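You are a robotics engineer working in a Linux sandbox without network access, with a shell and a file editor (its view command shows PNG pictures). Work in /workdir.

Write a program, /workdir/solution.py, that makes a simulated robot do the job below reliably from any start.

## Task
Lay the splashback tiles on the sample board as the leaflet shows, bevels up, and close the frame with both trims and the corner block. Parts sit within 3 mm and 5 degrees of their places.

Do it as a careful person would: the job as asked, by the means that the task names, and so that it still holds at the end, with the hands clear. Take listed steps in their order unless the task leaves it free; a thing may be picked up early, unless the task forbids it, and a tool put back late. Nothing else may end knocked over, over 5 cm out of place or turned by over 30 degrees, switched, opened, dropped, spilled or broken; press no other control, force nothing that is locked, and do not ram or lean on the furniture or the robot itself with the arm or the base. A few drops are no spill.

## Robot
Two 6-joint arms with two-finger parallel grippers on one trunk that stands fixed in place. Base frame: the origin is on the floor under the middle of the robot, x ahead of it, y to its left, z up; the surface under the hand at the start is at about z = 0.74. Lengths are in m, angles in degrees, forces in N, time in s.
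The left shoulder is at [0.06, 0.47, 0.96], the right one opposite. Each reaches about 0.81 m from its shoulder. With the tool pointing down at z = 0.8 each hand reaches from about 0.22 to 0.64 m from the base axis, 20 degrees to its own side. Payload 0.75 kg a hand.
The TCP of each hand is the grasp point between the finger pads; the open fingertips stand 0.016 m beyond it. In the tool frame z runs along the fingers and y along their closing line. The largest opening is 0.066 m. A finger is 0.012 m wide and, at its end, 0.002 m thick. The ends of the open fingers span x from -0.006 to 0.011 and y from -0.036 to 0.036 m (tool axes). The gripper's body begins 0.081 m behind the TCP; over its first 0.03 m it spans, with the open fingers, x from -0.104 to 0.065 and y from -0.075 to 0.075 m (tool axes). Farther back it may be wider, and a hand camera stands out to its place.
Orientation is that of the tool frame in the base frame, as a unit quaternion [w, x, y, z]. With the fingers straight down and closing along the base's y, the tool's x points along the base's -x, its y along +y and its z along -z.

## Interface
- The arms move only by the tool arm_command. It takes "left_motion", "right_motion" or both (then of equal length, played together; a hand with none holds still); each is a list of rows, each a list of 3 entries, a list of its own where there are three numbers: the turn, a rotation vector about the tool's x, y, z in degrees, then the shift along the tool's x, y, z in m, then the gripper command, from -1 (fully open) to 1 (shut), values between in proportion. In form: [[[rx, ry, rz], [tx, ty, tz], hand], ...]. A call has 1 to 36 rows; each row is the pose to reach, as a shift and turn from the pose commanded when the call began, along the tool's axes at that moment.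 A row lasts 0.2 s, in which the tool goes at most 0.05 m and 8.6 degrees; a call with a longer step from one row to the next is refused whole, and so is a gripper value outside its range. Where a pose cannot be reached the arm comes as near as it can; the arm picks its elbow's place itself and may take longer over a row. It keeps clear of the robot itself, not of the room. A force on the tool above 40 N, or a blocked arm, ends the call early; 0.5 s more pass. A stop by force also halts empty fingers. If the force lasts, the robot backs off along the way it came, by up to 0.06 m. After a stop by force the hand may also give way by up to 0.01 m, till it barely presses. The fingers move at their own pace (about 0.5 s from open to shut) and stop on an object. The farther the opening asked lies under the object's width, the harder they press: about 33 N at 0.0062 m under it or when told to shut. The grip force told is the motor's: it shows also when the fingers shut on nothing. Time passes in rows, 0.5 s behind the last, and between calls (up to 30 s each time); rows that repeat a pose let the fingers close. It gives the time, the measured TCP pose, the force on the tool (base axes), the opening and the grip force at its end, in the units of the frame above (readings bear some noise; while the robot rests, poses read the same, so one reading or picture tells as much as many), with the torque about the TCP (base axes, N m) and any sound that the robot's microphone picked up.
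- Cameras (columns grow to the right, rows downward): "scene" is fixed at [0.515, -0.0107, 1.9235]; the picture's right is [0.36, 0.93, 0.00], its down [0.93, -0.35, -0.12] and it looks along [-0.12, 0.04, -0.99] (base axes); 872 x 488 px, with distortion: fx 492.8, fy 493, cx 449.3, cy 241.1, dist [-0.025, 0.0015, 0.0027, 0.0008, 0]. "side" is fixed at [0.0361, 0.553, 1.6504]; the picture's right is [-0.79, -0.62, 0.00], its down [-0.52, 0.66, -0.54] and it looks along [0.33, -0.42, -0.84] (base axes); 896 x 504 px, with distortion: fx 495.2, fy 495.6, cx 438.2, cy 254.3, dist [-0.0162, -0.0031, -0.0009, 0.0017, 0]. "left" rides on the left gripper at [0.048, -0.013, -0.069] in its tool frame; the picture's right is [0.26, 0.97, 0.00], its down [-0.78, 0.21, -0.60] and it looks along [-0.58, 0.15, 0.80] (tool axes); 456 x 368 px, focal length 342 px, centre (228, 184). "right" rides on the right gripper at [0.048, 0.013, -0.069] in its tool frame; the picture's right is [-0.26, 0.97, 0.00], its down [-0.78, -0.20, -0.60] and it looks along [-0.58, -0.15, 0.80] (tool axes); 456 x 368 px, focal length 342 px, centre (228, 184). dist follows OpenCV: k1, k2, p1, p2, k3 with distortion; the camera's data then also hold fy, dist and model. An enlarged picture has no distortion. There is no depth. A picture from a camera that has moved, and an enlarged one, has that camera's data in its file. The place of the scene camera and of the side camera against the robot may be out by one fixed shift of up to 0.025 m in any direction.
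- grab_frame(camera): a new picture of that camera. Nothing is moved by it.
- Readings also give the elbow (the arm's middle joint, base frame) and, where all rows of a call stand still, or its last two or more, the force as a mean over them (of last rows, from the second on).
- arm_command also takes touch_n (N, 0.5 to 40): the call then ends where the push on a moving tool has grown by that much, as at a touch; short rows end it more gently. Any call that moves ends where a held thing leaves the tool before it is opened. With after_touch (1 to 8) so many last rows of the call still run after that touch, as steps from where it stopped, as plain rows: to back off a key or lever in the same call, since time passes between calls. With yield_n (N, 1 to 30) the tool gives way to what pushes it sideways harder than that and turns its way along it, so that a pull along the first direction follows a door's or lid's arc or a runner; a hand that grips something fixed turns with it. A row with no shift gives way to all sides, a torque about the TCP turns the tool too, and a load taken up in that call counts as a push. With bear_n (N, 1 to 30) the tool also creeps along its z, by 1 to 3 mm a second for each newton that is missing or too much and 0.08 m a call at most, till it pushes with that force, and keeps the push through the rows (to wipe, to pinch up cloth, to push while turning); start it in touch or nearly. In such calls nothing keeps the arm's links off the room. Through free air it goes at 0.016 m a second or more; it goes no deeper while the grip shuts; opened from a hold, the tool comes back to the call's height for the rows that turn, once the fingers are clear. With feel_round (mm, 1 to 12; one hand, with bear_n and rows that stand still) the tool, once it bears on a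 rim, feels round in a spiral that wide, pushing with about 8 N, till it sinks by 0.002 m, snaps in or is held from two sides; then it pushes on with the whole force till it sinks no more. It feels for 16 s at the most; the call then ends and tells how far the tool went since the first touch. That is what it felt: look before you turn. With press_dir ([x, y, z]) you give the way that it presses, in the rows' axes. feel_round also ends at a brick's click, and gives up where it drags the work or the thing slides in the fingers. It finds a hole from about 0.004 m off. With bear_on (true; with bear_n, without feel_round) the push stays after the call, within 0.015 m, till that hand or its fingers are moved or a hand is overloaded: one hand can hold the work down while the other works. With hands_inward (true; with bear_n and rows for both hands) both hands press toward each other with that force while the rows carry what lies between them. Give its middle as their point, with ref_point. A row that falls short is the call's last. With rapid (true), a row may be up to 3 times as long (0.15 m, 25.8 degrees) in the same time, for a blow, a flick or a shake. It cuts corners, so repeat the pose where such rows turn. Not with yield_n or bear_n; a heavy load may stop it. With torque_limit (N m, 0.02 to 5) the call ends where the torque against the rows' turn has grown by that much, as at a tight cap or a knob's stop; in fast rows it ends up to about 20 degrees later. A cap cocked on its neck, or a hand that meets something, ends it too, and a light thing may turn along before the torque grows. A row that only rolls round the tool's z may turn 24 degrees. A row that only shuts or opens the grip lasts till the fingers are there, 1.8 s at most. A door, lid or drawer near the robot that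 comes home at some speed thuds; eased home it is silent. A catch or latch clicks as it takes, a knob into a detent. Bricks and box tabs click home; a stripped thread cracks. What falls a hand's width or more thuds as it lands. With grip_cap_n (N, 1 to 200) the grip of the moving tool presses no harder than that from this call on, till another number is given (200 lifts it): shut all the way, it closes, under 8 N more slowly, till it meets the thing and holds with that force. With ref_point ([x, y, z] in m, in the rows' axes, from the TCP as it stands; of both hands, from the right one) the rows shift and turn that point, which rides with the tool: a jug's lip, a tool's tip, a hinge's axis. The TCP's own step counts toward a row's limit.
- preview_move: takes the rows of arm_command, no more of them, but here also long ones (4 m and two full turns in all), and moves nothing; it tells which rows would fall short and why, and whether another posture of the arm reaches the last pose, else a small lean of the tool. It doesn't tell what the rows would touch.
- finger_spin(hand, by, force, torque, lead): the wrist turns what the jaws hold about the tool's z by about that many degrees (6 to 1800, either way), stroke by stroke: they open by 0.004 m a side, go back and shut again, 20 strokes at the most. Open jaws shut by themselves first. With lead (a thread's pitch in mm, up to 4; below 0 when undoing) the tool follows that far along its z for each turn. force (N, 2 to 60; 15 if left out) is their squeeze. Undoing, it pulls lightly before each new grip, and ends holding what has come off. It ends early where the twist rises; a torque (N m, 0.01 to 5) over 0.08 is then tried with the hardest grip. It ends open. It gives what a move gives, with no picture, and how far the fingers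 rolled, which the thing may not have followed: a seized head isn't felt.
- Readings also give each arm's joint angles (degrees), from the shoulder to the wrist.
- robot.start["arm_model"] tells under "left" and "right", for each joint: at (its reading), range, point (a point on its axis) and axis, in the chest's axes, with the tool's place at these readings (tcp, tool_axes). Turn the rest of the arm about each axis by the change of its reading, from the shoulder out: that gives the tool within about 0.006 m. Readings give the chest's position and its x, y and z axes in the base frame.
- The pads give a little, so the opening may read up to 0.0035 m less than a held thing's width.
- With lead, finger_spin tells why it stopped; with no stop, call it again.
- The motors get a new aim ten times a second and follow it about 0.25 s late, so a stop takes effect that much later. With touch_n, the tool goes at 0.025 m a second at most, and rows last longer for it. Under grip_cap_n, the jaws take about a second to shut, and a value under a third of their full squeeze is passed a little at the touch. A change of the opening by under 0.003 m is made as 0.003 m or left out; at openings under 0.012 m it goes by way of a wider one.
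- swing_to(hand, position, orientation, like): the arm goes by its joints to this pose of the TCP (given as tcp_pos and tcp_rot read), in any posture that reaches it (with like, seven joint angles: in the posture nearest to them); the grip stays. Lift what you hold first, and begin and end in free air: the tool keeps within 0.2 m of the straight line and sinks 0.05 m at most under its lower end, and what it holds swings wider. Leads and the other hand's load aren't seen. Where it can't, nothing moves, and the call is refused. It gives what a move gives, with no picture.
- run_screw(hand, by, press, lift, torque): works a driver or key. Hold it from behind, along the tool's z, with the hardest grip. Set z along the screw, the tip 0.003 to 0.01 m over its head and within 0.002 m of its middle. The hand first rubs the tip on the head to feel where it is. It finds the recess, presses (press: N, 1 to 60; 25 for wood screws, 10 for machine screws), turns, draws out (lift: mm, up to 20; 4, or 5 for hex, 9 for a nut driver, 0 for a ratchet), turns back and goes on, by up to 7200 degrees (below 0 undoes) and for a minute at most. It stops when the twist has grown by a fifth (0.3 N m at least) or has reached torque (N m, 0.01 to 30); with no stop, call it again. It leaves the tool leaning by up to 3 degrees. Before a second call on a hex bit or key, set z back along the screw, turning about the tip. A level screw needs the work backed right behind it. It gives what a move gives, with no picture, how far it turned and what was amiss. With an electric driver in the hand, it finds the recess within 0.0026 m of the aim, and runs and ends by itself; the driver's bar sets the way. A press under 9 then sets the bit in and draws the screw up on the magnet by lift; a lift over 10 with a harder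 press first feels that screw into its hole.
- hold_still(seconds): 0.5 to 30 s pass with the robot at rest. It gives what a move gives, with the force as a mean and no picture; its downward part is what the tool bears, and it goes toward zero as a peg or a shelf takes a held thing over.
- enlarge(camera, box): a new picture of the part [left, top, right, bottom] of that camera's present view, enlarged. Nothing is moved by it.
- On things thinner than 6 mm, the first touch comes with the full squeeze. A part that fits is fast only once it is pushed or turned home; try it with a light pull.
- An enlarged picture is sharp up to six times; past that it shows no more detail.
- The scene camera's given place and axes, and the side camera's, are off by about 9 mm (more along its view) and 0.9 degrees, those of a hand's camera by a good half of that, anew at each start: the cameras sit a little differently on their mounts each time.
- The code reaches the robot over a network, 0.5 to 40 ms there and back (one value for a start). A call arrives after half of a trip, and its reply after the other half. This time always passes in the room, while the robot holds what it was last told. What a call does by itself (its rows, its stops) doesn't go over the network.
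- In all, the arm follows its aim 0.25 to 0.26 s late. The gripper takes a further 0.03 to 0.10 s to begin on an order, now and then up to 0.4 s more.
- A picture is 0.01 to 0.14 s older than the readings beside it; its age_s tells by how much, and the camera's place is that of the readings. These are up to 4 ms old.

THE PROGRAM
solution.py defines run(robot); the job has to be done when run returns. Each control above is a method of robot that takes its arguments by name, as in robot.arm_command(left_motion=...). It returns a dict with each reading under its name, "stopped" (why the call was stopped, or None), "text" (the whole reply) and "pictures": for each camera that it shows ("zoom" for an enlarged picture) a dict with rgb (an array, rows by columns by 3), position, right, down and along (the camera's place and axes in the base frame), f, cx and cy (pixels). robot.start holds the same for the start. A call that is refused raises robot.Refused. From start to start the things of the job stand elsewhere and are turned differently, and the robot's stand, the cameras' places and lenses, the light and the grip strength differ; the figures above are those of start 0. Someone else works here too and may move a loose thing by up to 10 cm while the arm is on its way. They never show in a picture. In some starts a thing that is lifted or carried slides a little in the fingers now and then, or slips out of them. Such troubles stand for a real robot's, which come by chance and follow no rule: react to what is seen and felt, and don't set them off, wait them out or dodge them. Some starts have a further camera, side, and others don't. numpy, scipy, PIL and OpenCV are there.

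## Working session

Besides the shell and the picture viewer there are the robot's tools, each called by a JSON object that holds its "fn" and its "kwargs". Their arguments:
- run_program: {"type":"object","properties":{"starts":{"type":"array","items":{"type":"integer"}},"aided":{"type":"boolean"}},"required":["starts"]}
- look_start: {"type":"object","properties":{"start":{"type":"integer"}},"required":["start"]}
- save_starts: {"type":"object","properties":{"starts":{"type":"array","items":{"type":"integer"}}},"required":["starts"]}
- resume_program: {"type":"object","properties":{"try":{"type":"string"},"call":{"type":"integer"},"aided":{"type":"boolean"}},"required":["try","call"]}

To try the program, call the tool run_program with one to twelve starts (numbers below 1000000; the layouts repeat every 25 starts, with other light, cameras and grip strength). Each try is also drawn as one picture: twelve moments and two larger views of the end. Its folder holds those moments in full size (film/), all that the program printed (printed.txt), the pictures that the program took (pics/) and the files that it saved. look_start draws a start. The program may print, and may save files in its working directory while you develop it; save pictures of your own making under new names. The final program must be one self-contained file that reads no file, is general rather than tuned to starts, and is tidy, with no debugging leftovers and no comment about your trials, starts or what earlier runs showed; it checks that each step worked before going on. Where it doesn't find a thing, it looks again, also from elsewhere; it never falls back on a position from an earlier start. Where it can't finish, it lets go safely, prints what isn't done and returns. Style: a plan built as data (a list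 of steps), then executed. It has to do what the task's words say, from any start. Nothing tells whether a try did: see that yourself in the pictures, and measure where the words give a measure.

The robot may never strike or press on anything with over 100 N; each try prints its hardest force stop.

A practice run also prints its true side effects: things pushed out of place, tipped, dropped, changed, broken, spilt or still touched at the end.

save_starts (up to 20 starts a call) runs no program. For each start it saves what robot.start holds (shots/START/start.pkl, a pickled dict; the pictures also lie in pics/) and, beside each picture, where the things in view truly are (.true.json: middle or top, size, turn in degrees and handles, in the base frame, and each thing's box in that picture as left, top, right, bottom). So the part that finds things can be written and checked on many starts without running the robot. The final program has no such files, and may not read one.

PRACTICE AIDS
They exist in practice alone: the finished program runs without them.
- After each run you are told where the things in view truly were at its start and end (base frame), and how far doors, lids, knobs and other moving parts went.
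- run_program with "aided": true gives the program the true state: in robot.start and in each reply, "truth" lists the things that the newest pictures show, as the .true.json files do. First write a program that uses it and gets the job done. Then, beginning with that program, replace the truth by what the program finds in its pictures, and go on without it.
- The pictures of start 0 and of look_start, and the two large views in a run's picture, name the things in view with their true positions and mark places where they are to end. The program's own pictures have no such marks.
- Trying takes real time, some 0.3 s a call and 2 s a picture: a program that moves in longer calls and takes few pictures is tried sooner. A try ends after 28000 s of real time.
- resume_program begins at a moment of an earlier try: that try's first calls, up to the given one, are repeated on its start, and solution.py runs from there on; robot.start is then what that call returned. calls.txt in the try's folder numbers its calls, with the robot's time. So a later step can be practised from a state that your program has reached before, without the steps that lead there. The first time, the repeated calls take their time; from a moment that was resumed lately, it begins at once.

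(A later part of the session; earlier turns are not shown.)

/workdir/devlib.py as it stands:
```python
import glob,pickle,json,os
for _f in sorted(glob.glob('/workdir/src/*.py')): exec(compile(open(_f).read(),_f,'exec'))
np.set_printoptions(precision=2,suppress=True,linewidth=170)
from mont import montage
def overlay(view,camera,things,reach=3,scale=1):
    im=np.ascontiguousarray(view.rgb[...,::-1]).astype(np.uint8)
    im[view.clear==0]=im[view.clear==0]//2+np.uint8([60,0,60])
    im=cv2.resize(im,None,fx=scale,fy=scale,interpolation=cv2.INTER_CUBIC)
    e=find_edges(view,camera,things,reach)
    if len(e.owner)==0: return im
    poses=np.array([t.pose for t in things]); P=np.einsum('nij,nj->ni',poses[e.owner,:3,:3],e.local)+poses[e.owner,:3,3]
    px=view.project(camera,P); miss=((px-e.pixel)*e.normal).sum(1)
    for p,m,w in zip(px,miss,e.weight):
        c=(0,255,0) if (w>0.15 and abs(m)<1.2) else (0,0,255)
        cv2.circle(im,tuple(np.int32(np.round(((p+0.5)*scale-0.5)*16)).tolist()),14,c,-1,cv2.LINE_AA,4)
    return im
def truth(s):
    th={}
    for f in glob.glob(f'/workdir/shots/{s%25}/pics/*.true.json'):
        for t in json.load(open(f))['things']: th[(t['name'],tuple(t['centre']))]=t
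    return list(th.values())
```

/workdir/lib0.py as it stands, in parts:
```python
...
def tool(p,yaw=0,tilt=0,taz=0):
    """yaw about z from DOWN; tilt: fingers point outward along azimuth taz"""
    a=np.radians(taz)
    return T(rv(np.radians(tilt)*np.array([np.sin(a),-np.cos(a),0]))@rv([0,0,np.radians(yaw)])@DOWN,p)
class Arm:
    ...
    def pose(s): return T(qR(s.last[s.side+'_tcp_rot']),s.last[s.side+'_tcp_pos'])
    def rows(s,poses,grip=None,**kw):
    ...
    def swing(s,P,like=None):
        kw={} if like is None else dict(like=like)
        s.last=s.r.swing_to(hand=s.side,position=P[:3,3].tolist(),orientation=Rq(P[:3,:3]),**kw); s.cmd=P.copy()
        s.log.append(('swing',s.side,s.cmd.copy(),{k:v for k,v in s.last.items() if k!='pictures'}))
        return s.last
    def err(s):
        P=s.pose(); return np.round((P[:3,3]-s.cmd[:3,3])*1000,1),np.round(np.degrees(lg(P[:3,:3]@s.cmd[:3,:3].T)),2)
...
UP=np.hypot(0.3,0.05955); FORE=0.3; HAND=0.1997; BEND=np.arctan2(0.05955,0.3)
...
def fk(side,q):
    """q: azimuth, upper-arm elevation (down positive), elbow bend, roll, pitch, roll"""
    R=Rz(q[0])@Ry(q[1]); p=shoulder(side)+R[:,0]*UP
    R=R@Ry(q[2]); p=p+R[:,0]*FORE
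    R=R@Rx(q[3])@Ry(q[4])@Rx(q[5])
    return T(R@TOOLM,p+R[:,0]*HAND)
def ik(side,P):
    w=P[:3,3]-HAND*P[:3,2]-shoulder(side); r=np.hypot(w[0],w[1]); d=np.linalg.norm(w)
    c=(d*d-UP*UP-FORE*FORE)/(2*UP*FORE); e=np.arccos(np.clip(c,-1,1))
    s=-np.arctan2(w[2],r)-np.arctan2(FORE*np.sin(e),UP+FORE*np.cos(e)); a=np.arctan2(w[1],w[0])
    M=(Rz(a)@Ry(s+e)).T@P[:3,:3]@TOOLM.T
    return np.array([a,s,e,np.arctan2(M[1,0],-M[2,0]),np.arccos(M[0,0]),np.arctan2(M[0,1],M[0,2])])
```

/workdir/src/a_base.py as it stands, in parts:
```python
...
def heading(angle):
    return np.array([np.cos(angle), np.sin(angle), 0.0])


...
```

```bash
cd /workdir && cat e3.py t1.py t4.py t6.py t7.py t8.py mont.py; ls start0/pics shots/3/pics; cat shots/3/pics/*scene*.true.json | head -60
```

```text
def find_board(c):
    xs=np.arange(0.8,0.2,-0.004); ys=np.arange(0.45,-0.45,-0.004)
    X,Y=np.meshgrid(xs,ys,indexing='ij'); uv=proj(c,np.stack([X,Y,np.full_like(X,0.75)],-1)).astype(np.float32)
    o=cv2.remap(c['rgb'],uv[...,0],uv[...,1],cv2.INTER_LINEAR).astype(np.float32)+4
    u=cv2.GaussianBlur(np.log(o[...,2]/o[...,0]),(0,0),1); s=cv2.blur(u,(74,50)); k=np.argmax(s)
    return np.array([X.flat[k],Y.flat[k],0.75])
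def run(robot):
    log=[]; L=Arm(robot,'left',log); R=Arm(robot,'right',log)
    PL,PR=tool([0.08,0.2,1.02],-90),tool([0.08,-0.2,1.02],90)
    L.swing(PL); R.swing(PR)
    sc=robot.grab_frame(camera='scene')['pictures']['scene']; log.append(('pic','scene',sc)); b=find_board(sc)
    log.append(('pic','board',zoom(robot,'scene',sc,boxpts(b,[0.13,0.18,0]))))
    for k,(dx,dy) in enumerate([(-0.1,0.36),(0.14,0.36),(-0.1,-0.36),(0.14,-0.36),(-0.14,0)]):
        log.append(('pic',f'z{k}',zoom(robot,'scene',sc,boxpts(b+[dx,dy,0],[0.14,0.22,0]))))
    for k,(dx,dy) in enumerate([(-0.09,-0.14),(0.09,-0.14),(-0.09,0.14)]):
        log.append(('pic',f'c{k}',zoom(robot,'scene',sc,boxpts(b+[dx,dy,0],[0.04,0.04,0]))))
    rng=np.random.default_rng(int(abs(b[0])*1e5))
    for A,sg,P0 in((R,-1,PR),(L,1,PL)):
        side=A.side; S=shoulder(side)
        P=tool([b[0]-0.16,b[1]+sg*0.1,0.98]); A.swing(P)
        for k,g in enumerate((-1,-0.5,0,0.5,-1)):
            A.go(P,hold=3,grip=g); log.append(('pic',f'h_{side}_g{k}',robot.grab_frame(camera=side)['pictures'][side],A.last))
        n=0
        while n<22:
            p=np.array([b[0]+rng.uniform(-0.17,0.08),b[1]+sg*rng.uniform(-0.05,0.42),rng.uniform(0.83,0.9)])
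            az=np.degrees(np.arctan2(p[1]-S[1],p[0]-S[0])); tilt=rng.uniform(0,35)
            P=tool(p,az+rng.uniform(-160,160),tilt,az+rng.uniform(-40,40)); q=ik(side,P)
            if not 0.4<q[2]<1.9 or abs(q[5])>2.8 or q[4]<0.4: continue
            qa=ik(side,A.cmd); m=max(3,int(np.ceil(max(np.abs(q-qa).max()/0.09,np.linalg.norm(p-A.cmd[:3,3])/0.03))))
            path=[fk(side,qa+(q-qa)*i/m) for i in range(1,m+1)]
            low=min(min((M@[x,y,z,1])[2] for x,y,z in[(0,.036,.016),(0,-.036,.016),(-.104,0,-.08),(.065,0,-.06),(0,.075,-.08),(0,-.075,-.08)]) for M in path)
            if low<0.805: continue
            try: A.rows(path+[P])
            except robot.Refused as e: continue
            log.append(('pic',f'h_{side}_{n}',robot.grab_frame(camera=side)['pictures'][side],A.last,np.sign(q-qa),q)); n+=1
        A.go(T(A.cmd[:3,:3],A.cmd[:3,3]+0.08*(S+[0,0,0.2]-A.cmd[:3,3])/0.5+[0,0,0.05]))
        A.swing(P0)
    pickle.dump(log,open('log.pkl','wb'))
from devlib import *
import time
ims=[]
for s in (8,12,22,3):
    log=pickle.load(open(f'runs/006_start{s}/log.pkl','rb'))
    V={l[1]:View(l[2]) for l in log if l[0]=='pic' and l[1][0] in 'bzc'}
    cam=V['board'].given; t0=time.time()
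    m=TableMap(list(V.values()),cam,(0.14,-0.7),(0.9,0.7))
    sc,x,y,yaw=m.search('blue',(DEPTH+TRIM_WIDTH,SPAN+TRIM_WIDTH),np.arange(-10,11,2)*DEG)[0]
    board=Thing('board',flat(x,y,TABLE_Z,yaw)@flat((DEPTH+TRIM_WIDTH)/2,(SPAN+TRIM_WIDTH)/2,0)); things=[board]
    print(s,round(sc,2),x,y)
    for kind,tint,n in(('grey tile','neutral',9),('half tile','neutral',4),('green tile','green',1),('long trim','oak',1),('short trim','oak',1),('corner block','brass',1)):
        sh=SHAPES[kind]; ok=np.ones(m.known.shape,np.uint8)
        for t in things: m.paint(ok,t.pose if t is not board else t.pose@flat(-DEPTH/2,-SPAN/2,0),np.add(t.shape.size[:2],0.008),0)
        r=m.search(tint,sh.size,np.arange(0,sh.period,min(10*DEG,0.008/sh.size[0])),ok>0,n+1)
        print(' ',kind,np.array([a[0] for a in r]))
        things+=[Thing(kind,flat(a[1],a[2],TABLE_Z,a[3])) for a in r[:n]]
    t1=time.time()
    cov=np.diag(np.array([.01,.01,.02,1*DEG,1*DEG,1*DEG])**2)
    F=fit([V[k] for k in V if k[0]!='c'],cam,cov,things,{t:spread(10,0.01,0.01,5) for t in things},(8,5,3,2,2))
    print('  t',t1-t0,time.time()-t1,difference(F.camera,cam)*[1e3,1e3,1e3,57.3,57.3,57.3],np.sqrt(np.diag(F.covariance))*[1e3,1e3,1e3,57.3,57.3,57.3],np.array([F.share(t) for t in things]))
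    tr=np.array([t['centre'][:2] for t in truth(s)]); E=np.array([t.place[:2] for t in things[1:-1]])
    G=np.array([tr[np.argmin(np.linalg.norm(tr-e,axis=1))] for e in E])
    A,_=cv2.estimateAffinePartial2D(E,G,ransacReprojThreshold=0.02); res=E@A[:,:2].T+A[:,2]-G
    print('  scale',np.hypot(*A[0,:2]),'res mm',np.abs(res).max()*1e3,res.std()*1e3)
    pickle.dump((F.camera,[(t.kind,t.pose) for t in things]),open(f'v/world{s}.pkl','wb'))
    if s in(22,3): ims+=[overlay(V[k],F.camera,things) for k in('c0','z3')]
montage(ims,2,'v/a.jpg')
from devlib import *
import time,sys
out=[];ims=[]
for s in (8,12,22,3):
    log=pickle.load(open(f'runs/006_start{s}/log.pkl','rb'))
    cam,W=pickle.load(open(f'v/tworld{s}.pkl','rb')); things=[Thing(*w) for w in W]
    things=[Thing(*w) for w in pickle.load(open('v/bworld.pkl','rb'))[s]]; things[0].pose=shifted(things[0].pose,(.0002,.0002,0))
    for side in('right','left'):
        H=[l for l in log if l[0]=='pic' and l[1].startswith('h_'+side)]
        nom=camera_mount(side); mount,_=fit_mount([(View(l[2]),l[3][side+'_gripper_width']) for l in H[:2]],nom)
        t0=time.time()
        for l in [H[0]]+H[5:]:
            v=View(l[2]); hide_fingers(v,mount,l[3][side+'_gripper_width']); read=v.given@inverse(nom)
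            c=align_roughly(v,read@mount,things)
            F=fit([v],c,np.diag(spread(15,15,3,3)**2),things,{},(20,12,8,4,2,2))
            n=sum(F.stations.values()); m=sum(F.matched.values()); tool=F.camera@inverse(mount)
            q=joints_for(side,read); qt=joints_for(side,tool)
            out.append(dict(s=s,side=side,read=read,tool=tool,cov=F.covariance,camera=F.camera,mount=mount,share=m/max(n,1),n=m,q=q,dir=l[4] if len(l)>4 else None,qc=l[5] if len(l)>4 else None,tag=l[1]))
            if 0: print(l[1],int(m),round(m/n,2),difference(tool,read)*[1e3,1e3,1e3,57.3,57.3,57.3],(qt-q)/DEG,np.sqrt(np.diag(F.covariance))[[0,2,3]]*[1e3,1e3,57.3])
            if s==8 and len(ims)<12: ims.append(overlay(v,F.camera,things))
        print(s,side,(time.time()-t0)/23,np.array([o['share'] for o in out[-23:]]))
pickle.dump(out,open('v/hand.pkl','wb')); montage(ims,4,'v/a.jpg')
from devlib import *
H=pickle.load(open('v/hand.pkl','rb'))
def jac(side,q,pt):
    P=forward(side,q); X=P@pt
    return np.array([difference(forward(side,q+np.eye(6)[j]*1e-6)@pt,X)/1e-6 for j in range(6)]).T
def torque(side,q):
    def U(q):
        e,w,P=chain(side,q); return 9.81*(0.8*(SHOULDERS[side][2]+0.65*(e[2]-SHOULDERS[side][2]))+0.9*(e[2]+0.55*(w[2]-e[2]))+0.9*apply(P,(-0.02,0,-0.1))[2])
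    return -np.array([(U(q+np.eye(6)[j]*1e-6)-U(q))/1e-6 for j in range(6)])
if __name__=='__main__':
  for s in (8,12,22,3):
    for side in('right','left'):
        hs=[h for h in H if h['s']==s and h['side']==side and h['dir'] is not None and h['share']>0.7]
        out=[]
        for use in('o','ob','obf','obfm','obfmB'):
            A=[];y=[];W=[]
            for h in hs:
                pred=h['read']@h['mount']; J=jac(side,h['q'],h['mount']); R=h['read'][:3,:3]; Z=np.zeros((3,3))
                cols=[J,J*-h['dir'] *('b' in use),J*torque(side,h['q'])/np.array([1,6,3,.7,.7,.2])*('f' in use),np.block([[R,Z],[Z,R]])*('m' in use),np.eye(6)[:,:3]*('B' in use)]
                A.append(np.hstack(cols)); y.append(difference(h['camera'],pred)); W.append(np.linalg.cholesky(np.linalg.inv(h['cov']+np.diag(spread(.3,.3,.06,.06)**2))).T)
            pr=np.r_[np.full(6,2*DEG),np.full(6,1*DEG),np.full(6,1*DEG),spread(2,2,.5,.5),[.003]*3]
            Aw=np.vstack([w@a for w,a in zip(W,A)]+[np.diag(1/pr)]); yw=np.concatenate([w@a for w,a in zip(W,y)]+[np.zeros(len(pr))])
            x=np.linalg.lstsq(Aw,yw,rcond=None)[0]
            r=np.array([difference(h['tool'],nudged(h['read']@h['mount'],a@x)@inverse(h['mount'])) for a,h in zip(A,hs)])
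            out.append(f"{use}:{np.sqrt((r[:,:3]**2).mean())*1e3:.2f}mm {np.sqrt((r[:,3:]**2).mean())/DEG:.2f}")
            if use=='obfm': xx=x
        print(s,side,len(hs),out); print('   off',xx[:6]/DEG,'back',xx[6:12]/DEG,'flex',xx[12:18]/DEG,'m',xx[18:24]*[1e3,1e3,1e3,57.3,57.3,57.3])
from t6 import *
def model(side,q,x,mount):
    tq=torque(side,q)/np.array([1,6,3,.7,.7,.2]); mid=np.array([0,-.8,1.,0,1.2,0])
    qq=q+x['o']+x['f']*tq+x['g']*(q-mid)
    rot=rot_z(qq[0])@rot_y(qq[1]); d=rot[:,0]*x['L'][0]+rot[:,1]*x['L'][2]+(rot@rot_y(qq[2]))[:,0]*x['L'][1]
    P=shifted(forward(side,qq),d); S=SHOULDERS[side]; Rb=turn(np.r_[x['R'],0])
    P=frame(Rb@P[:3,:3],S+x['B']+Rb@(P[:3,3]-S))
    return P@nudged(mount,x['m'])
PR=dict(o=np.full(6,2*DEG),f=np.full(6,.7*DEG),g=np.full(6,.01),L=np.full(3,.004),R=np.full(2,.5*DEG),B=np.full(3,.01),m=spread(2,2,.3,.3))
def solve(hs,side,use):
    keys=[k for k in PR if k in use]; pr=np.concatenate([PR[k] for k in keys]); v=np.zeros(len(pr))
    def un(v):
        x={k:np.zeros(len(PR[k])) for k in PR}; i=0
        for k in keys: x[k]=v[i:i+len(PR[k])]; i+=len(PR[k])
        return x
    W=[np.linalg.cholesky(np.linalg.inv(h['cov']+np.diag(spread(.15,.15,.03,.03)**2))).T for h in hs]
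    res=lambda v:np.array([w@difference(h['camera'],model(side,h['q'],un(v),h['mount'])) for w,h in zip(W,hs)])
    r=res(v); J=np.stack([(res(v+np.eye(len(v))[j]*1e-5)-r)/1e-5 for j in range(len(v))],-1)
    for it in range(8):
        r=res(v); w=1/(1+(r**2).sum(1)/12) if it>1 else np.ones(len(r))
        A=np.einsum('n,nia,nib->ab',w,J,J)+np.diag(pr**-2.); v=v+np.linalg.solve(A,-np.einsum('n,nia,ni->a',w,J,r)-v/pr**2)
    e=np.array([difference(h['tool'],model(side,h['q'],un(v),h['mount'])@inverse(h['mount'])) for h in hs])
    return un(v),np.median((r**2).sum(1)),np.median(np.linalg.norm(e[:,:3],axis=1))*1e3
for s in (8,12,22,3):
    for side in('right','left'):
        hs=[h for h in H if h['s']==s and h['side']==side and h['share']>0.75]
        print(s,side,' '.join(f"{u}:{a[1]:.1f}/{a[2]:.2f}" for u in('oB','oBm','oBmf','oBmR','oBmL','oBmg','oBmfR','oBmfRLg') for a in[solve(hs,side,u)]))
        x=solve(hs,side,'oBmfR')[0]; print('    o',x['o']/DEG,'f',x['f']/DEG,'B',x['B']*1e3,'R',x['R']/DEG,'m',x['m']*[1e3,1e3,1e3,57.3,57.3,57.3])
from t6 import *
for s in (8,12,22,3):
    for side in('right','left'):
        hs=[h for h in H if h['s']==s and h['side']==side and h['dir'] is not None]; o=[]
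        for j in range(6):
            A=[];y=[]
            for a,h in zip(hs,hs[1:]):
                if abs(h['qc'][j]-a['qc'][j])<4*DEG: continue
                t=torque(side,h['q'])[j]; A.append([t if j else 0,1 if j in(0,3,5) else 0,-h['dir'][j],-h['dir'][j]*abs(t)*(j in(1,2))]); y.append((h['q']-h['qc'])[j]/DEG)
            A=np.array(A);y=np.array(y); x=np.linalg.lstsq(A,y,rcond=None)[0]; o.append(f"{x} {np.std(A@x-y):.2f}")
        print(s,side,' | '.join(o))
print(torque('right',np.radians([41,-43,63,0,70,41])))
import sys,pickle,cv2,numpy as np
def montage(ims,cols,path,scale=1):
    h=max(i.shape[0] for i in ims); w=max(i.shape[1] for i in ims); rows=-(-len(ims)//cols)
    M=np.zeros((rows*h,cols*w,3),np.uint8)
    for k,i in enumerate(ims): M[k//cols*h:k//cols*h+i.shape[0],k%cols*w:k%cols*w+i.shape[1]]=i
    if scale!=1: M=cv2.resize(M,None,fx=scale,fy=scale,interpolation=cv2.INTER_AREA)
    cv2.imwrite(path,M,[cv2.IMWRITE_JPEG_QUALITY,92])
if __name__=='__main__':
    log=pickle.load(open(sys.argv[1],'rb')); pre=tuple(sys.argv[2].split(','))
    ims=[]
    for l in log:
        if l[0]=='pic' and l[1].startswith(pre):
            i=np.ascontiguousarray(l[2]['rgb'][...,::-1]); cv2.putText(i,l[1],(5,18),0,0.6,(0,0,255),1); ims.append(i)
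    montage(ims,int(sys.argv[3]),'/workdir/v/a.jpg',float(sys.argv[4]) if len(sys.argv)>4 else 1)
shots/3/pics:
000_left.json
000_left.png
000_left.true.json
000_right.json
000_right.png
000_right.true.json
000_scene.json
000_scene.png
000_scene.true.json
000_side.json
000_side.png
000_side.true.json

start0/pics:
000_left.json
000_left.png
000_right.json
000_right.png
000_scene.json
000_scene.png
000_side.json
000_side.png
{"time_s": 0.0, "things": [{"name": "black tile", "centre": [0.384, 0.435, 0.745], "size": [0.098, 0.049, 0.01], "yaw": 125.0, "tilt": 0, "foot_top_z": [0.74, 0.75], "box": [349, 130, 376, 148]}, {"name": "black tile", "centre": [0.729, 0.391, 0.745], "size": [0.098, 0.049, 0.01], "yaw": -85.0, "tilt": 0, "foot_top_z": [0.74, 0.75], "box": [439, 81, 468, 108]}, {"name": "black tile", "centre": [0.406, -0.299, 0.745], "size": [0.098, 0.049, 0.01], "yaw": -143.0, "tilt": 0, "foot_top_z": [0.74, 0.75], "box": [494, 289, 518, 326]}, {"name": "grey half tile", "centre": [0.396, -0.506, 0.745], "size": [0.049, 0.049, 0.01], "yaw": -25.0, "tilt": 0, "foot_top_z": [0.74, 0.75], "box": [539, 357, 561, 378]}, {"name": "grey tile", "centre": [0.396, 0.285, 0.745], "size": [0.098, 0.049, 0.01], "yaw": -84.0, "tilt": 0, "foot_top_z": [0.74, 0.75], "box": [378, 153, 408, 182]}, {"name": "grey tile", "centre": [0.497, 0.199, 0.745], "size": [0.098, 0.049, 0.01], "yaw": -60.0, "tilt": 0, "foot_top_z": [0.74, 0.75], "box": [415, 158, 448, 182]}, {"name": "grey half tile", "centre": [0.596, -0.344, 0.745], "size": [0.049, 0.049, 0.01], "yaw": 11.0, "tilt": 0, "foot_top_z": [0.74, 0.75], "box": [553, 270, 575, 292]}, {"name": "black tile", "centre": [0.68, 0.244, 0.745], "size": [0.098, 0.049, 0.01], "yaw": -38.0, "tilt": 0, "foot_top_z": [0.74, 0.75], "box": [453, 123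, 482, 137]}, {"name": "green tile", "centre": [0.5, -0.547, 0.745], "size": [0.098, 0.049, 0.01], "yaw": 25.0, "tilt": 0, "foot_top_z": [0.74, 0.75], "box": [571, 337, 601, 376]}, {"name": "black tile", "centre": [0.617, 0.401, 0.745], "size": [0.098, 0.049, 0.01], "yaw": 115.0, "tilt": 0, "foot_top_z": [0.74, 0.75], "box": [410, 97, 441, 120]}, {"name": "grey half tile", "centre": [0.481, -0.405, 0.745], "size": [0.049, 0.049, 0.01], "yaw": 97.0, "tilt": 0, "foot_top_z": [0.74, 0.75], "box": [537, 309, 561, 332]}, {"name": "grey tile", "centre": [0.501, 0.339, 0.745], "size": [0.098, 0.049, 0.01], "yaw": -100.0, "tilt": 0, "foot_top_z": [0.74, 0.75], "box": [396, 125, 421, 155]}, {"name": "grey tile", "centre": [0.497, 0.438, 0.745], "size": [0.098, 0.049, 0.01], "yaw": 2.0, "tilt": 0, "foot_top_z": [0.74, 0.75], "box": [376, 107, 407, 130]}, {"name": "grey half tile", "centre": [0.58, -0.435, 0.745], "size": [0.049, 0.049, 0.01], "yaw": 50.0, "tilt": 0, "foot_top_z": [0.74, 0.75], "box": [572, 300, 589, 318]}, {"name": "short oak trim", "centre": [0.72, -0.406, 0.747], "size": [0.198, 0.016, 0.014], "yaw": 50.0, "tilt": 0, "foot_top_z": [0.74, 0.754], "box": [602, 241, 614, 306]}, {"name": "long oak trim", "centre": [0.387, -0.058, 0.747], "size": [0.297, 0.016, 0.014], "yaw": -85.0, "tilt": 0, "foot_top_z": [0.74, 0.754], "box": [450, 242, 487, 286]}]}
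```

View /workdir/start0/pics/000_scene.png

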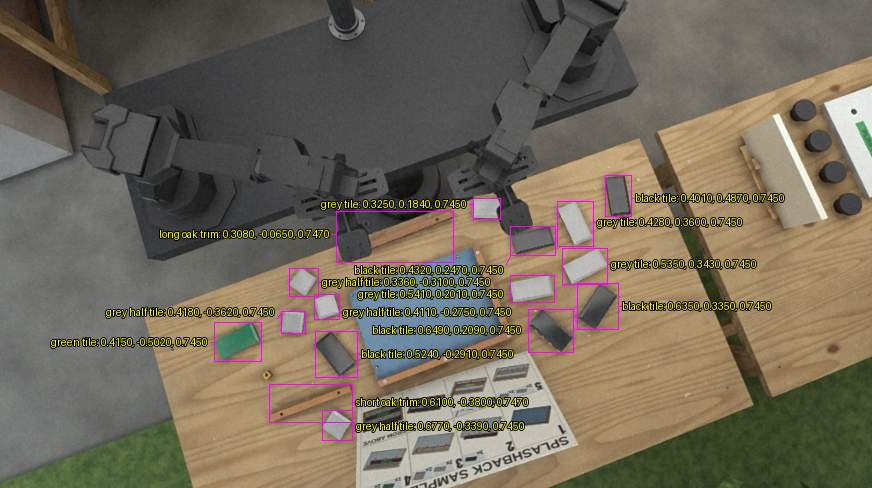

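View /workdir/start0/pics/000_side.png

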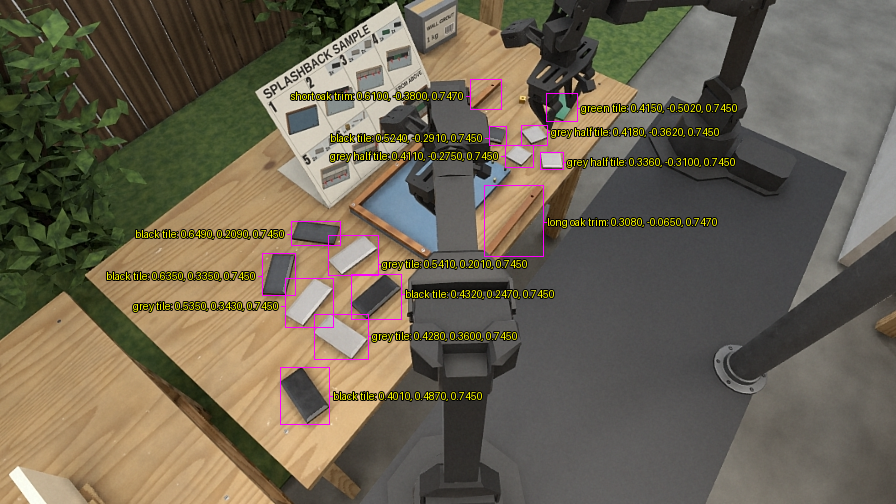

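```bash
cd /workdir && python3 t8.py; cat > t9.py <<'E'
from devlib import *
for s in range(25):
    st=pickle.load(open(f'shots/{s}/start.pkl','rb')); out=[]
    for t in truth(s):
        if 'tile' not in t['name'] and 'trim' not in t['name']: continue
        c=np.array(t['centre']); best=9
        for side in SHOULDERS:
            for yaw in np.radians(t['yaw']+np.arange(0,360,90 if 'half' in t['name'] else 180)):
                for tilt in np.radians([0,15,25,35]):
                    off=0.005 if 'half' in t['name'] else 0.015
                    tip=c-heading(yaw)*off; w=tip-0.2154*(heading(yaw)*np.sin(tilt)-UP*np.cos(tilt))
                    best=min(best,np.linalg.norm(w-SHOULDERS[side]))
        if best>0.595: out.append(f"{t['name'][:9]}({c[0]:.2f},{c[1]:.2f}) r={min(np.linalg.norm((c-S)[:2]) for S in SHOULDERS.values()):.3f} w={best:.3f}")
    print(s,list(st['pictures']),len(truth(s)),out)
print(st.keys())
E
python3 t9.py
```

```text
8 right [0.   0.07 0.02 0.  ] 0.09 | [ 0.14  0.   -0.02  0.1 ] 0.13 | [ 0.12  0.    0.69 -0.05] 0.18 | [ 0.57 -0.08  0.1   0.  ] 0.20 | [0.26 0.   0.21 0.  ] 0.17 | [-1.99  0.23  0.15  0.  ] 0.23
8 left [ 0.   -0.03  0.08  0.  ] 0.11 | [ 0.14  0.   -0.11  0.1 ] 0.13 | [ 0.08 -0.    0.12  0.07] 0.23 | [ 0.42 -0.18  0.14  0.  ] 0.14 | [0.71 0.   0.22 0.  ] 0.17 | [-1.51  0.24  0.13  0.  ] 0.16
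12 right [0.   0.07 0.1  0.  ] 0.19 | [ 0.13 -0.    0.55  0.01] 0.17 | [ 0.14 -0.    2.64 -0.62] 0.24 | [ 0.38 -0.2   0.13  0.  ] 0.25 | [0.46 0.   0.14 0.  ] 0.16 | [3.54 0.21 0.33 0.  ] 0.38
12 left [0.   0.02 0.03 0.  ] 0.25 | [ 0.12 -0.    0.77 -0.01] 0.18 | [ 0.12 -0.    0.17  0.04] 0.30 | [-0.1  -0.02  0.12  0.  ] 0.17 | [0.26 0.   0.03 0.  ] 0.15 | [2.69 0.06 0.23 0.  ] 0.27
22 right [ 0.   -0.01  0.08  0.  ] 0.12 | [ 0.14 -0.    0.13  0.08] 0.11 | [0.08 0.   0.35 0.02] 0.14 | [-0.19  0.01  0.18  0.  ] 0.16 | [0.86 0.   0.05 0.  ] 0.19 | [ 5.39 -0.05  0.22  0.  ] 0.14
22 left [ 0.   -0.01  0.07  0.  ] 0.18 | [ 0.14 -0.    0.15  0.08] 0.09 | [ 0.13 -0.    2.19 -0.46] 0.29 | [ 0.27 -0.03  0.15  0.  ] 0.16 | [0.18 0.   0.12 0.  ] 0.23 | [1.34 0.14 0.21 0.  ] 0.26
3 right [0.   0.02 0.05 0.  ] 0.08 | [ 0.12 -0.    0.44  0.04] 0.17 | [0.14 0.   0.27 0.05] 0.31 | [0.43 0.13 0.13 0.  ] 0.27 | [0.1  0.   0.23 0.  ] 0.29 | [ 0.16 -0.13  0.2   0.  ] 0.28
3 left [ 0.   -0.01  0.11  0.  ] 0.17 | [0.15 0.   0.18 0.07] 0.13 | [ 0.04  0.   -0.98  0.32] 0.22 | [ 0.02 -0.07  0.19  0.  ] 0.21 | [0.55 0.   0.15 0.  ] 0.22 | [4.53 0.07 0.31 0.  ] 0.21
[-0.    9.08  3.99  0.11  0.13 -0.  ]
0 ['scene', 'right', 'left', 'side'] 16 []
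1 ['scene', 'right', 'left', 'side'] 16 ['black til(0.73,0.28) r=0.699 w=0.647']
2 ['scene', 'right', 'left', 'side'] 16 []
3 ['scene', 'right', 'left', 'side'] 16 ['black til(0.73,0.39) r=0.674 w=0.661']
4 ['scene', 'right', 'left', 'side'] 16 []
5 ['scene', 'right', 'left', 'side'] 16 []
6 ['scene', 'right', 'left', 'side'] 16 ['black til(0.73,0.33) r=0.683 w=0.658', 'black til(0.77,0.46) r=0.710 w=0.683', 'short oak(0.77,-0.34) r=0.727 w=0.622']
7 ['scene', 'right', 'left', 'side'] 16 []
8 ['scene', 'right', 'left', 'side'] 16 ['grey tile(0.71,0.32) r=0.670 w=0.653']
9 ['scene', 'right', 'left', 'side'] 16 []
10 ['scene', 'right', 'left', 'side'] 16 ['black til(0.75,0.32) r=0.705 w=0.697']
11 ['scene', 'right', 'left', 'side'] 16 []
12 ['scene', 'right', 'left', 'side'] 16 ['black til(0.69,0.36) r=0.644 w=0.608']
13 ['scene', 'right', 'left', 'side'] 16 []
14 ['scene', 'right', 'left', 'side'] 16 []
15 ['scene', 'right', 'left', 'side'] 16 ['black til(0.69,0.31) r=0.647 w=0.637']
16 ['scene', 'right', 'left', 'side'] 16 ['black til(0.67,0.14) r=0.690 w=0.648', 'black til(0.71,0.28) r=0.681 w=0.640']
17 ['scene', 'right', 'left', 'side'] 16 []
18 ['scene', 'right', 'left', 'side'] 16 []
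19 ['scene', 'right', 'left', 'side'] 16 ['black til(0.73,0.37) r=0.680 w=0.680']
20 ['scene', 'right', 'left', 'side'] 16 []
21 ['scene', 'right', 'left', 'side'] 16 ['black til(0.72,0.24) r=0.704 w=0.704']
22 ['scene', 'right', 'left', 'side'] 16 ['grey tile(0.60,0.19) r=0.606 w=0.606']
23 ['scene', 'right', 'left', 'side'] 16 []
24 ['scene', 'right', 'left', 'side'] 16 ['black til(0.72,0.33) r=0.679 w=0.627']
dict_keys(['stopped', 'text', 'clock', 'left_tcp_pos', 'left_tcp_rot', 'left_contact_force', 'left_torque', 'left_gripper_width', 'left_gripper_force', 'left_joint angles', 'left_elbow', 'right_tcp_pos', 'right_tcp_rot', 'right_contact_force', 'right_torque', 'right_gripper_width', 'right_gripper_force', 'right_joint angles', 'right_elbow', 'chest position', 'chest axes', 'pictures', 'arm_model'])
```

```bash
cd /workdir && cat > e4.py <<'E'
def run(robot):
    log=[]; L=Arm(robot,'left',log); R=Arm(robot,'right',log)
    np.set_printoptions(precision=2,suppress=True,linewidth=170)
    PL,PR=tool([0.08,0.2,1.02],-90),tool([0.08,-0.2,1.02],90)
    L.swing(PL); R.swing(PR)
    A=R; side='right'
    P=tool([0.55,-0.1,0.86],40,25,40); A.swing(P); q0=ik(side,P)
    def sh(tag):
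        d=ik(side,A.pose())-ik(side,A.cmd)
        print(tag,A.last['clock'],np.degrees(d),A.err()[0],A.last[side+'_contact_force'],A.last.get(side+'_mean force'))
    sh('swing'); print(A.last['text'])
    def goq(q,n=1):
        qa=ik(side,A.cmd); A.rows([fk(side,qa+(q-qa)*i/n) for i in range(1,n+1)])
    for sg in (-1,1):
        goq(q0-sg*np.radians(4),3); goq(q0,3); sh(f'arrive {sg}')
        for t in (0.5,1,2,4,8):
            A.last=robot.hold_still(seconds=t); sh('  hold')
        goq(q0-sg*np.radians(4),3); goq(q0,3); sh(f'arrive {sg}')
        for k in range(1,12):
            goq(q0-sg*np.radians(0.3*k)); print('   q',np.degrees(ik(side,A.pose())-q0),end=' '); sh(f'back {k}')
    print(A.last['text'])
    pickle.dump(log,open('log.pkl','wb'))
E
cat lib0.py e4.py > solution.py
```

```text
(no output)
```

{"fn": "run_program", "kwargs": {"starts": [8]}}

```text
start 8: the program crashed; ended at 36 s after 24 calls; force stops 0; side effects: none; picture: runs/007_start8/film.png
truly, at the start (base frame, m): black tile middle [0.34, 0.468, 0.745], turned -83.0 degrees; black tile middle [0.44, 0.218, 0.745], turned 70.0 degrees; black tile middle [0.352, -0.283, 0.745], turned -179.0 degrees; grey half tile middle [0.53, -0.297, 0.745], turned -120.0 degrees; grey tile middle [0.345, 0.244, 0.745], turned -75.0 degrees; grey tile middle [0.714, 0.324, 0.745], turned 64.0 degrees; grey half tile middle [0.699, -0.469, 0.745], turned -79.0 degrees; black tile middle [0.607, 0.212, 0.745], turned 104.0 degrees; green tile middle [0.338, -0.415, 0.745], turned -54.0 degrees; black tile middle [0.588, 0.345, 0.745], turned 60.0 degrees; grey half tile middle [0.47, -0.408, 0.745], turned 22.0 degrees; grey tile middle [0.466, 0.401, 0.745], turned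 42.0 degrees; grey tile middle [0.525, 0.215, 0.745], turned -88.0 degrees; grey half tile middle [0.67, -0.293, 0.745], turned -114.0 degrees; short oak trim middle [0.658, -0.384, 0.747], turned -17.0 degrees; long oak trim middle [0.351, -0.026, 0.747], turned -94.0 degrees
truly, at the end (base frame, m): black tile middle [0.34, 0.468, 0.745], turned -83.0 degrees; black tile middle [0.44, 0.218, 0.745], turned 70.0 degrees; black tile middle [0.352, -0.283, 0.745], turned -179.0 degrees; grey half tile middle [0.53, -0.297, 0.745], turned -120.0 degrees; grey tile middle [0.345, 0.244, 0.745], turned -75.0 degrees; grey tile middle [0.714, 0.324, 0.745], turned 64.0 degrees; grey half tile middle [0.699, -0.469, 0.745], turned -79.0 degrees; black tile middle [0.607, 0.212, 0.745], turned 104.0 degrees; green tile middle [0.338, -0.415, 0.745], turned -54.0 degrees; black tile middle [0.588, 0.345, 0.745], turned 60.0 degrees; grey half tile middle [0.47, -0.408, 0.745], turned 22.0 degrees; grey tile middle [0.466, 0.401, 0.745], turned 42.0 degrees; grey tile middle [0.525, 0.215, 0.745], turned -88.0 degrees; grey half tile middle [0.67, -0.293, 0.745], turned -114.0 degrees; short oak trim middle [0.658, -0.384, 0.747], turned -17.0 degrees; long oak trim middle [0.351, -0.026, 0.747], turned -94.0 degrees
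27.8 [-0.08  2.3   0.88  0.28  0.47 -0.02] [ -8.4  -6.4 -30.5] [-0.2, 0.9, -3.5] None
   q [ 0.27  2.29  0.74 -0.14  0.3   0.42] back 1 28.5 [-0.03  1.99  0.44 -0.44 -0.    0.12] [ -4.2  -4.9 -23.9] [4.4, 2.9, -3.1] None
   q [0.47 2.28 0.84 0.53 0.26 0.51] back 2 29.2 [-0.13  1.68  0.24 -0.07 -0.34 -0.09] [ -2.   -3.4 -18.8] [7.1, 5.1, -3.0] None
   q [0.65 2.23 1.55 0.91 0.34 0.5 ] back 3 29.9 [-0.25  1.33  0.65  0.01 -0.56 -0.4 ] [ -1.9  -4.8 -17.3] [6.2, 4.6, -0.3] None
   q [0.99 2.31 1.59 1.27 0.92 0.95] back 4 30.6 [-0.21  1.11  0.39  0.07 -0.28 -0.25] [ -1.6  -3.8 -13.6] [3.0, 2.7, -0.9] None
   q [1.19 2.31 1.57 1.53 1.7  0.8 ] back 5 31.4 [-0.31  0.81  0.07  0.03  0.2  -0.7 ] [-0.3 -4.2 -9.1] [-0.6, -0.9, 0.4] None
   q [1.77 2.22 2.37 1.48 1.37 2.05] back 6 32.1 [-0.03  0.42  0.57 -0.32 -0.43  0.25] [-1.3 -2.6 -7.3] [1.3, 1.5, 1.6] None
   q [1.83 2.49 2.23 2.13 1.8  1.91] back 7 32.8 [-0.27  0.39  0.13  0.03 -0.3  -0.19] [ 1.2 -2.5 -4.4] [1.0, 0.7, 2.7] None
   q [2.28 2.55 2.98 2.2  1.87 2.34] back 8 33.5 [-0.12  0.15  0.58 -0.2  -0.53 -0.06] [-0.3 -2.5 -4.4] [-0.3, 0.2, 1.9] None
   q [2.66 3.02 2.99 2.45 2.36 2.77] back 9 34.3 [-0.04  0.32  0.29 -0.25 -0.34  0.07] [-0.3 -1.7 -4.6] [-0.6, 0.3, 1.6] None
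   q [2.88 3.6  2.95 2.8  3.15 2.84] back 10 35.0 [-0.12  0.6  -0.05 -0.2   0.15 -0.16] [-0.4 -2.5 -6. ] [-1.8, -2.4, 2.1] None
   q [3.1  3.83 3.38 3.45 3.12 3.07] back 11 35.8 [-0.2   0.53  0.08  0.15 -0.18 -0.23] [ 0.1 -2.1 -5.6] [-0.7, -0.5, 1.7] None
Traceback (most recent call last):
  File "solution.py", line 86, in run
    goq(q0-sg*np.radians(4),3); goq(q0,3); sh(f'arrive {sg}')
    ~~~^^^^^^^^^^^^^^^^^^^^^^^
  File "solution.py", line 84, in goq
    qa=ik(side,A.cmd); A.rows([fk(side,qa+(q-qa)*i/n) for i in range(1,n+1)])
                       ~~~~~~^^^^^^^^^^^^^^^^^^^^^^^^^^^^^^^^^^^^^^^^^^^^^^^^
  File "solution.py", line 25, in rows
    s.last=s.r.arm_command(**{s.side+'_motion':rows},**kw); s.cmd=ch[-1].copy()
           ~~~~~~~~~~~~~~~^^^^^^^^^^^^^^^^^^^^^^^^^^^^^^^^
Refused: row 1 steps farther than a row can; nothing moved
```

```bash
cd /workdir && head -40 runs/007_start8/printed.txt; python3 - <<'E'
import pickle
st=pickle.load(open('shots/8/start.pkl','rb')); print(st['right_tcp_pos'],st['right_tcp_rot'],st['right_joint angles'],st['right_elbow']); print(st['arm_model']['right'])
print({k:v for k,v in st['pictures']['right'].items() if k!='rgb'})
E
```

```text
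swing 5.2 [-0.24  0.44  0.87  0.09  0.44 -0.06] [ -3.9  -5.7 -10.8] [-8.1, -5.2, 1.2] None
clock: 5.2
left_tcp_pos: [0.0807, 0.1993, 1.0155]
left_tcp_rot: [-0.007, 0.705, 0.71, 0.004]
left_contact_force: [1.4, -4.4, 0.2]
left_torque: [-0.14, -0.02, 0.01]
left_gripper_width: 0.066
left_gripper_force: 0.2
left_joint angles: [85.6, -15.2, 0.0, 114.8, 0.1, 81.3, -4.1]
left_elbow: [0.0581, 0.4911, 1.2649]
right_tcp_pos: [0.5461, -0.1057, 0.8492]
right_tcp_rot: [0.189, -0.333, 0.921, 0.07]
right_contact_force: [-8.1, -5.2, 1.2]
right_torque: [-0.14, 0.13, 0.04]
right_gripper_width: 0.066
right_gripper_force: 0.1
right_joint angles: [36.3, 43.0, 0.0, 67.8, 2.1, 46.1, -4.7]
right_elbow: [0.2599, -0.3229, 1.1389]
chest position: [0.0, 0.0001, 0.96]
chest axes: [[1.0, 0.0, 0.0], [0.0, 1.0, 0.0], [0.0, 0.0, 1.0]]
arrive -1 7.5 [ 0.07  2.22  1.14 -0.04 -0.01  0.19] [ -8.6  -5.6 -30.7] [0.0, 0.5, -2.9] None
  hold 8.5 [ 0.03  2.21  1.04  0.17  0.06 -0.11] [ -8.4  -5.3 -30.1] [1.2, 0.9, -3.6] [0.97, 1.03, -3.25]
  hold 10.0 [ 0.04  2.17  0.97  0.12  0.07 -0.08] [ -8.   -5.1 -29.2] [1.0, 1.7, -2.8] [1.2, 1.17, -3.41]
  hold 12.5 [ 0.06  2.1   0.87  0.14 -0.03  0.04] [ -7.4  -4.3 -27.8] [0.8, 1.2, -3.5] [1.09, 1.23, -3.26]
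  hold 17.0 [ 0.02  1.99  0.7   0.12  0.14 -0.02] [ -6.6  -4.3 -25.7] [2.8, 2.6, -2.7] [1.49, 1.28, -2.94]
  hold 25.5 [0.04 1.85 0.47 0.1  0.14 0.13] [ -5.5  -3.3 -22.8] [2.5, 3.0, -1.9] [2.05, 1.6, -2.3]
arrive -1 27.8 [-0.08  2.3   0.88  0.28  0.47 -0.02] [ -8.4  -6.4 -30.5] [-0.2, 0.9, -3.5] None
   q [ 0.27  2.29  0.74 -0.14  0.3   0.42] back 1 28.5 [-0.03  1.99  0.44 -0.44 -0.    0.12] [ -4.2  -4.9 -23.9] [4.4, 2.9, -3.1] None
   q [0.47 2.28 0.84 0.53 0.26 0.51] back 2 29.2 [-0.13  1.68  0.24 -0.07 -0.34 -0.09] [ -2.   -3.4 -18.8] [7.1, 5.1, -3.0] None
   q [0.65 2.23 1.55 0.91 0.34 0.5 ] back 3 29.9 [-0.25  1.33  0.65  0.01 -0.56 -0.4 ] [ -1.9  -4.8 -17.3] [6.2, 4.6, -0.3] None
   q [0.99 2.31 1.59 1.27 0.92 0.95] back 4 30.6 [-0.21  1.11  0.39  0.07 -0.28 -0.25] [ -1.6  -3.8 -13.6] [3.0, 2.7, -0.9] None
   q [1.19 2.31 1.57 1.53 1.7  0.8 ] back 5 31.4 [-0.31  0.81  0.07  0.03  0.2  -0.7 ] [-0.3 -4.2 -9.1] [-0.6, -0.9, 0.4] None
   q [1.77 2.22 2.37 1.48 1.37 2.05] back 6 32.1 [-0.03  0.42  0.57 -0.32 -0.43  0.25] [-1.3 -2.6 -7.3] [1.3, 1.5, 1.6] None
   q [1.83 2.49 2.23 2.13 1.8  1.91] back 7 32.8 [-0.27  0.39  0.13  0.03 -0.3  -0.19] [ 1.2 -2.5 -4.4] [1.0, 0.7, 2.7] None
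   q [2.28 2.55 2.98 2.2  1.87 2.34] back 8 33.5 [-0.12  0.15  0.58 -0.2  -0.53 -0.06] [-0.3 -2.5 -4.4] [-0.3, 0.2, 1.9] None
   q [2.66 3.02 2.99 2.45 2.36 2.77] back 9 34.3 [-0.04  0.32  0.29 -0.25 -0.34  0.07] [-0.3 -1.7 -4.6] [-0.6, 0.3, 1.6] None
   q [2.88 3.6  2.95 2.8  3.15 2.84] back 10 35.0 [-0.12  0.6  -0.05 -0.2   0.15 -0.16] [-0.4 -2.5 -6. ] [-1.8, -2.4, 2.1] None
   q [3.1  3.83 3.38 3.45 3.12 3.07] back 11 35.8 [-0.2   0.53  0.08  0.15 -0.18 -0.23] [ 0.1 -2.1 -5.6] [-0.7, -0.5, 1.7] None
Traceback (most recent call last):
[0.2754, -0.086, 1.078] [-0.004, -0.002, 1.0, -0.007] [60.7, 17.7, 0.0, 62.7, 0.1, 100.6, 60.5] [0.1319, -0.3409, 1.228]
{'at': [60.67, 17.69, 0.0, 62.7, 0.07, 100.6, 60.45], 'range': [[-175.0, 175.0], [-104.0, 70.0], [0.0, 0.0], [2.0, 178.0], [-175.0, 175.0], [-105.0, 126.0], [-175.0, 175.0]], 'point': [[0.06, -0.47, -0.0481], [0.06, -0.47, 0.0], [0.06, -0.47, 0.0], [0.1324, -0.3411, 0.2677], [0.229, -0.1692, 0.3012], [0.2773, -0.0832, 0.3179], [0.2763, -0.0847, 0.2131]], 'axis': [[0.0, 0.0, 1.0], [-0.8718, 0.4898, 0.0], [0.0, 0.0, 0.0], [-0.8718, 0.4898, 0.0], [0.4829, 0.8596, 0.1671], [-0.8719, 0.4896, 0.0012], [-0.0094, -0.0143, -0.9999]], 'slides': [False, False, False, False, False, False, False], 'tcp': [0.2755, -0.0861, 0.1181], 'tool_axes': [[-1.0, -0.0032, 0.0086], [-0.0033, 0.9999, -0.0143], [-0.0086, -0.0143, -0.9999]]}
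{'position': array([ 0.2279, -0.0723,  1.1481]), 'right': array([ 0.2543,  0.967 , -0.0172]), 'down': array([ 0.782, -0.195,  0.592]), 'along': array([ 0.5691, -0.164 , -0.8057]), 'f': 341.5, 'cx': 228.0, 'cy': 184.0, 'age_s': 0.079}
```

```bash
cd /workdir && cat > e4.py <<'E'
def run(robot):
    log=[]; L=Arm(robot,'left',log); R=Arm(robot,'right',log)
    np.set_printoptions(precision=2,suppress=True,linewidth=170)
    PL,PR=tool([0.08,0.2,1.02],-90),tool([0.08,-0.2,1.02],90)
    L.swing(PL); R.swing(PR)
    A=R; side='right'
    P=tool([0.55,-0.1,0.86],40,25,40); A.swing(P); q0=ik(side,P)
    def goq(q,n=1):
        qa=ik(side,A.cmd); A.rows([fk(side,qa+(q-qa)*i/n) for i in range(1,n+1)])
        log.append(('pic','h',{k:v for k,v in robot.grab_frame(camera=side)['pictures'][side].items() if k!='rgb'},A.last))
    for sg in (-1,1):
        goq(q0-sg*np.radians(4),5); goq(q0,5)
        for k in range(1,22):
            goq(q0-sg*np.radians(0.15*k))
    pickle.dump(log,open('log.pkl','wb'))
E
cat lib0.py e4.py > solution.py
```

```text
(no output)
```

{"fn": "run_program", "kwargs": {"starts": [8]}}

```text
start 8: the program ran to its end; ended at 43 s after 95 calls; force stops 0; side effects: none; picture: runs/008_start8/film.png
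truly, at the start (base frame, m): black tile middle [0.34, 0.468, 0.745], turned -83.0 degrees; black tile middle [0.44, 0.218, 0.745], turned 70.0 degrees; black tile middle [0.352, -0.283, 0.745], turned -179.0 degrees; grey half tile middle [0.53, -0.297, 0.745], turned -120.0 degrees; grey tile middle [0.345, 0.244, 0.745], turned -75.0 degrees; grey tile middle [0.714, 0.324, 0.745], turned 64.0 degrees; grey half tile middle [0.699, -0.469, 0.745], turned -79.0 degrees; black tile middle [0.607, 0.212, 0.745], turned 104.0 degrees; green tile middle [0.338, -0.415, 0.745], turned -54.0 degrees; black tile middle [0.588, 0.345, 0.745], turned 60.0 degrees; grey half tile middle [0.47, -0.408, 0.745], turned 22.0 degrees; grey tile middle [0.466, 0.401, 0.745], turned 42.0 degrees; grey tile middle [0.525, 0.215, 0.745], turned -88.0 degrees; grey half tile middle [0.67, -0.293, 0.745], turned -114.0 degrees; short oak trim middle [0.658, -0.384, 0.747], turned -17.0 degrees; long oak trim middle [0.351, -0.026, 0.747], turned -94.0 degrees
truly, at the end (base frame, m): black tile middle [0.34, 0.468, 0.745], turned -83.0 degrees; black tile middle [0.44, 0.218, 0.745], turned 70.0 degrees; black tile middle [0.352, -0.283, 0.745], turned -179.0 degrees; grey half tile middle [0.53, -0.297, 0.745], turned -120.0 degrees; grey tile middle [0.345, 0.244, 0.745], turned -75.0 degrees; grey tile middle [0.714, 0.324, 0.745], turned 64.0 degrees; grey half tile middle [0.699, -0.469, 0.745], turned -79.0 degrees; black tile middle [0.607, 0.212, 0.745], turned 104.0 degrees; green tile middle [0.338, -0.415, 0.745], turned -54.0 degrees; black tile middle [0.588, 0.345, 0.745], turned 60.0 degrees; grey half tile middle [0.47, -0.408, 0.745], turned 22.0 degrees;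 grey tile middle [0.466, 0.401, 0.745], turned 42.0 degrees; grey tile middle [0.525, 0.215, 0.745], turned -88.0 degrees; grey half tile middle [0.67, -0.293, 0.745], turned -114.0 degrees; short oak trim middle [0.658, -0.384, 0.747], turned -17.0 degrees; long oak trim middle [0.351, -0.026, 0.747], turned -94.0 degrees
```

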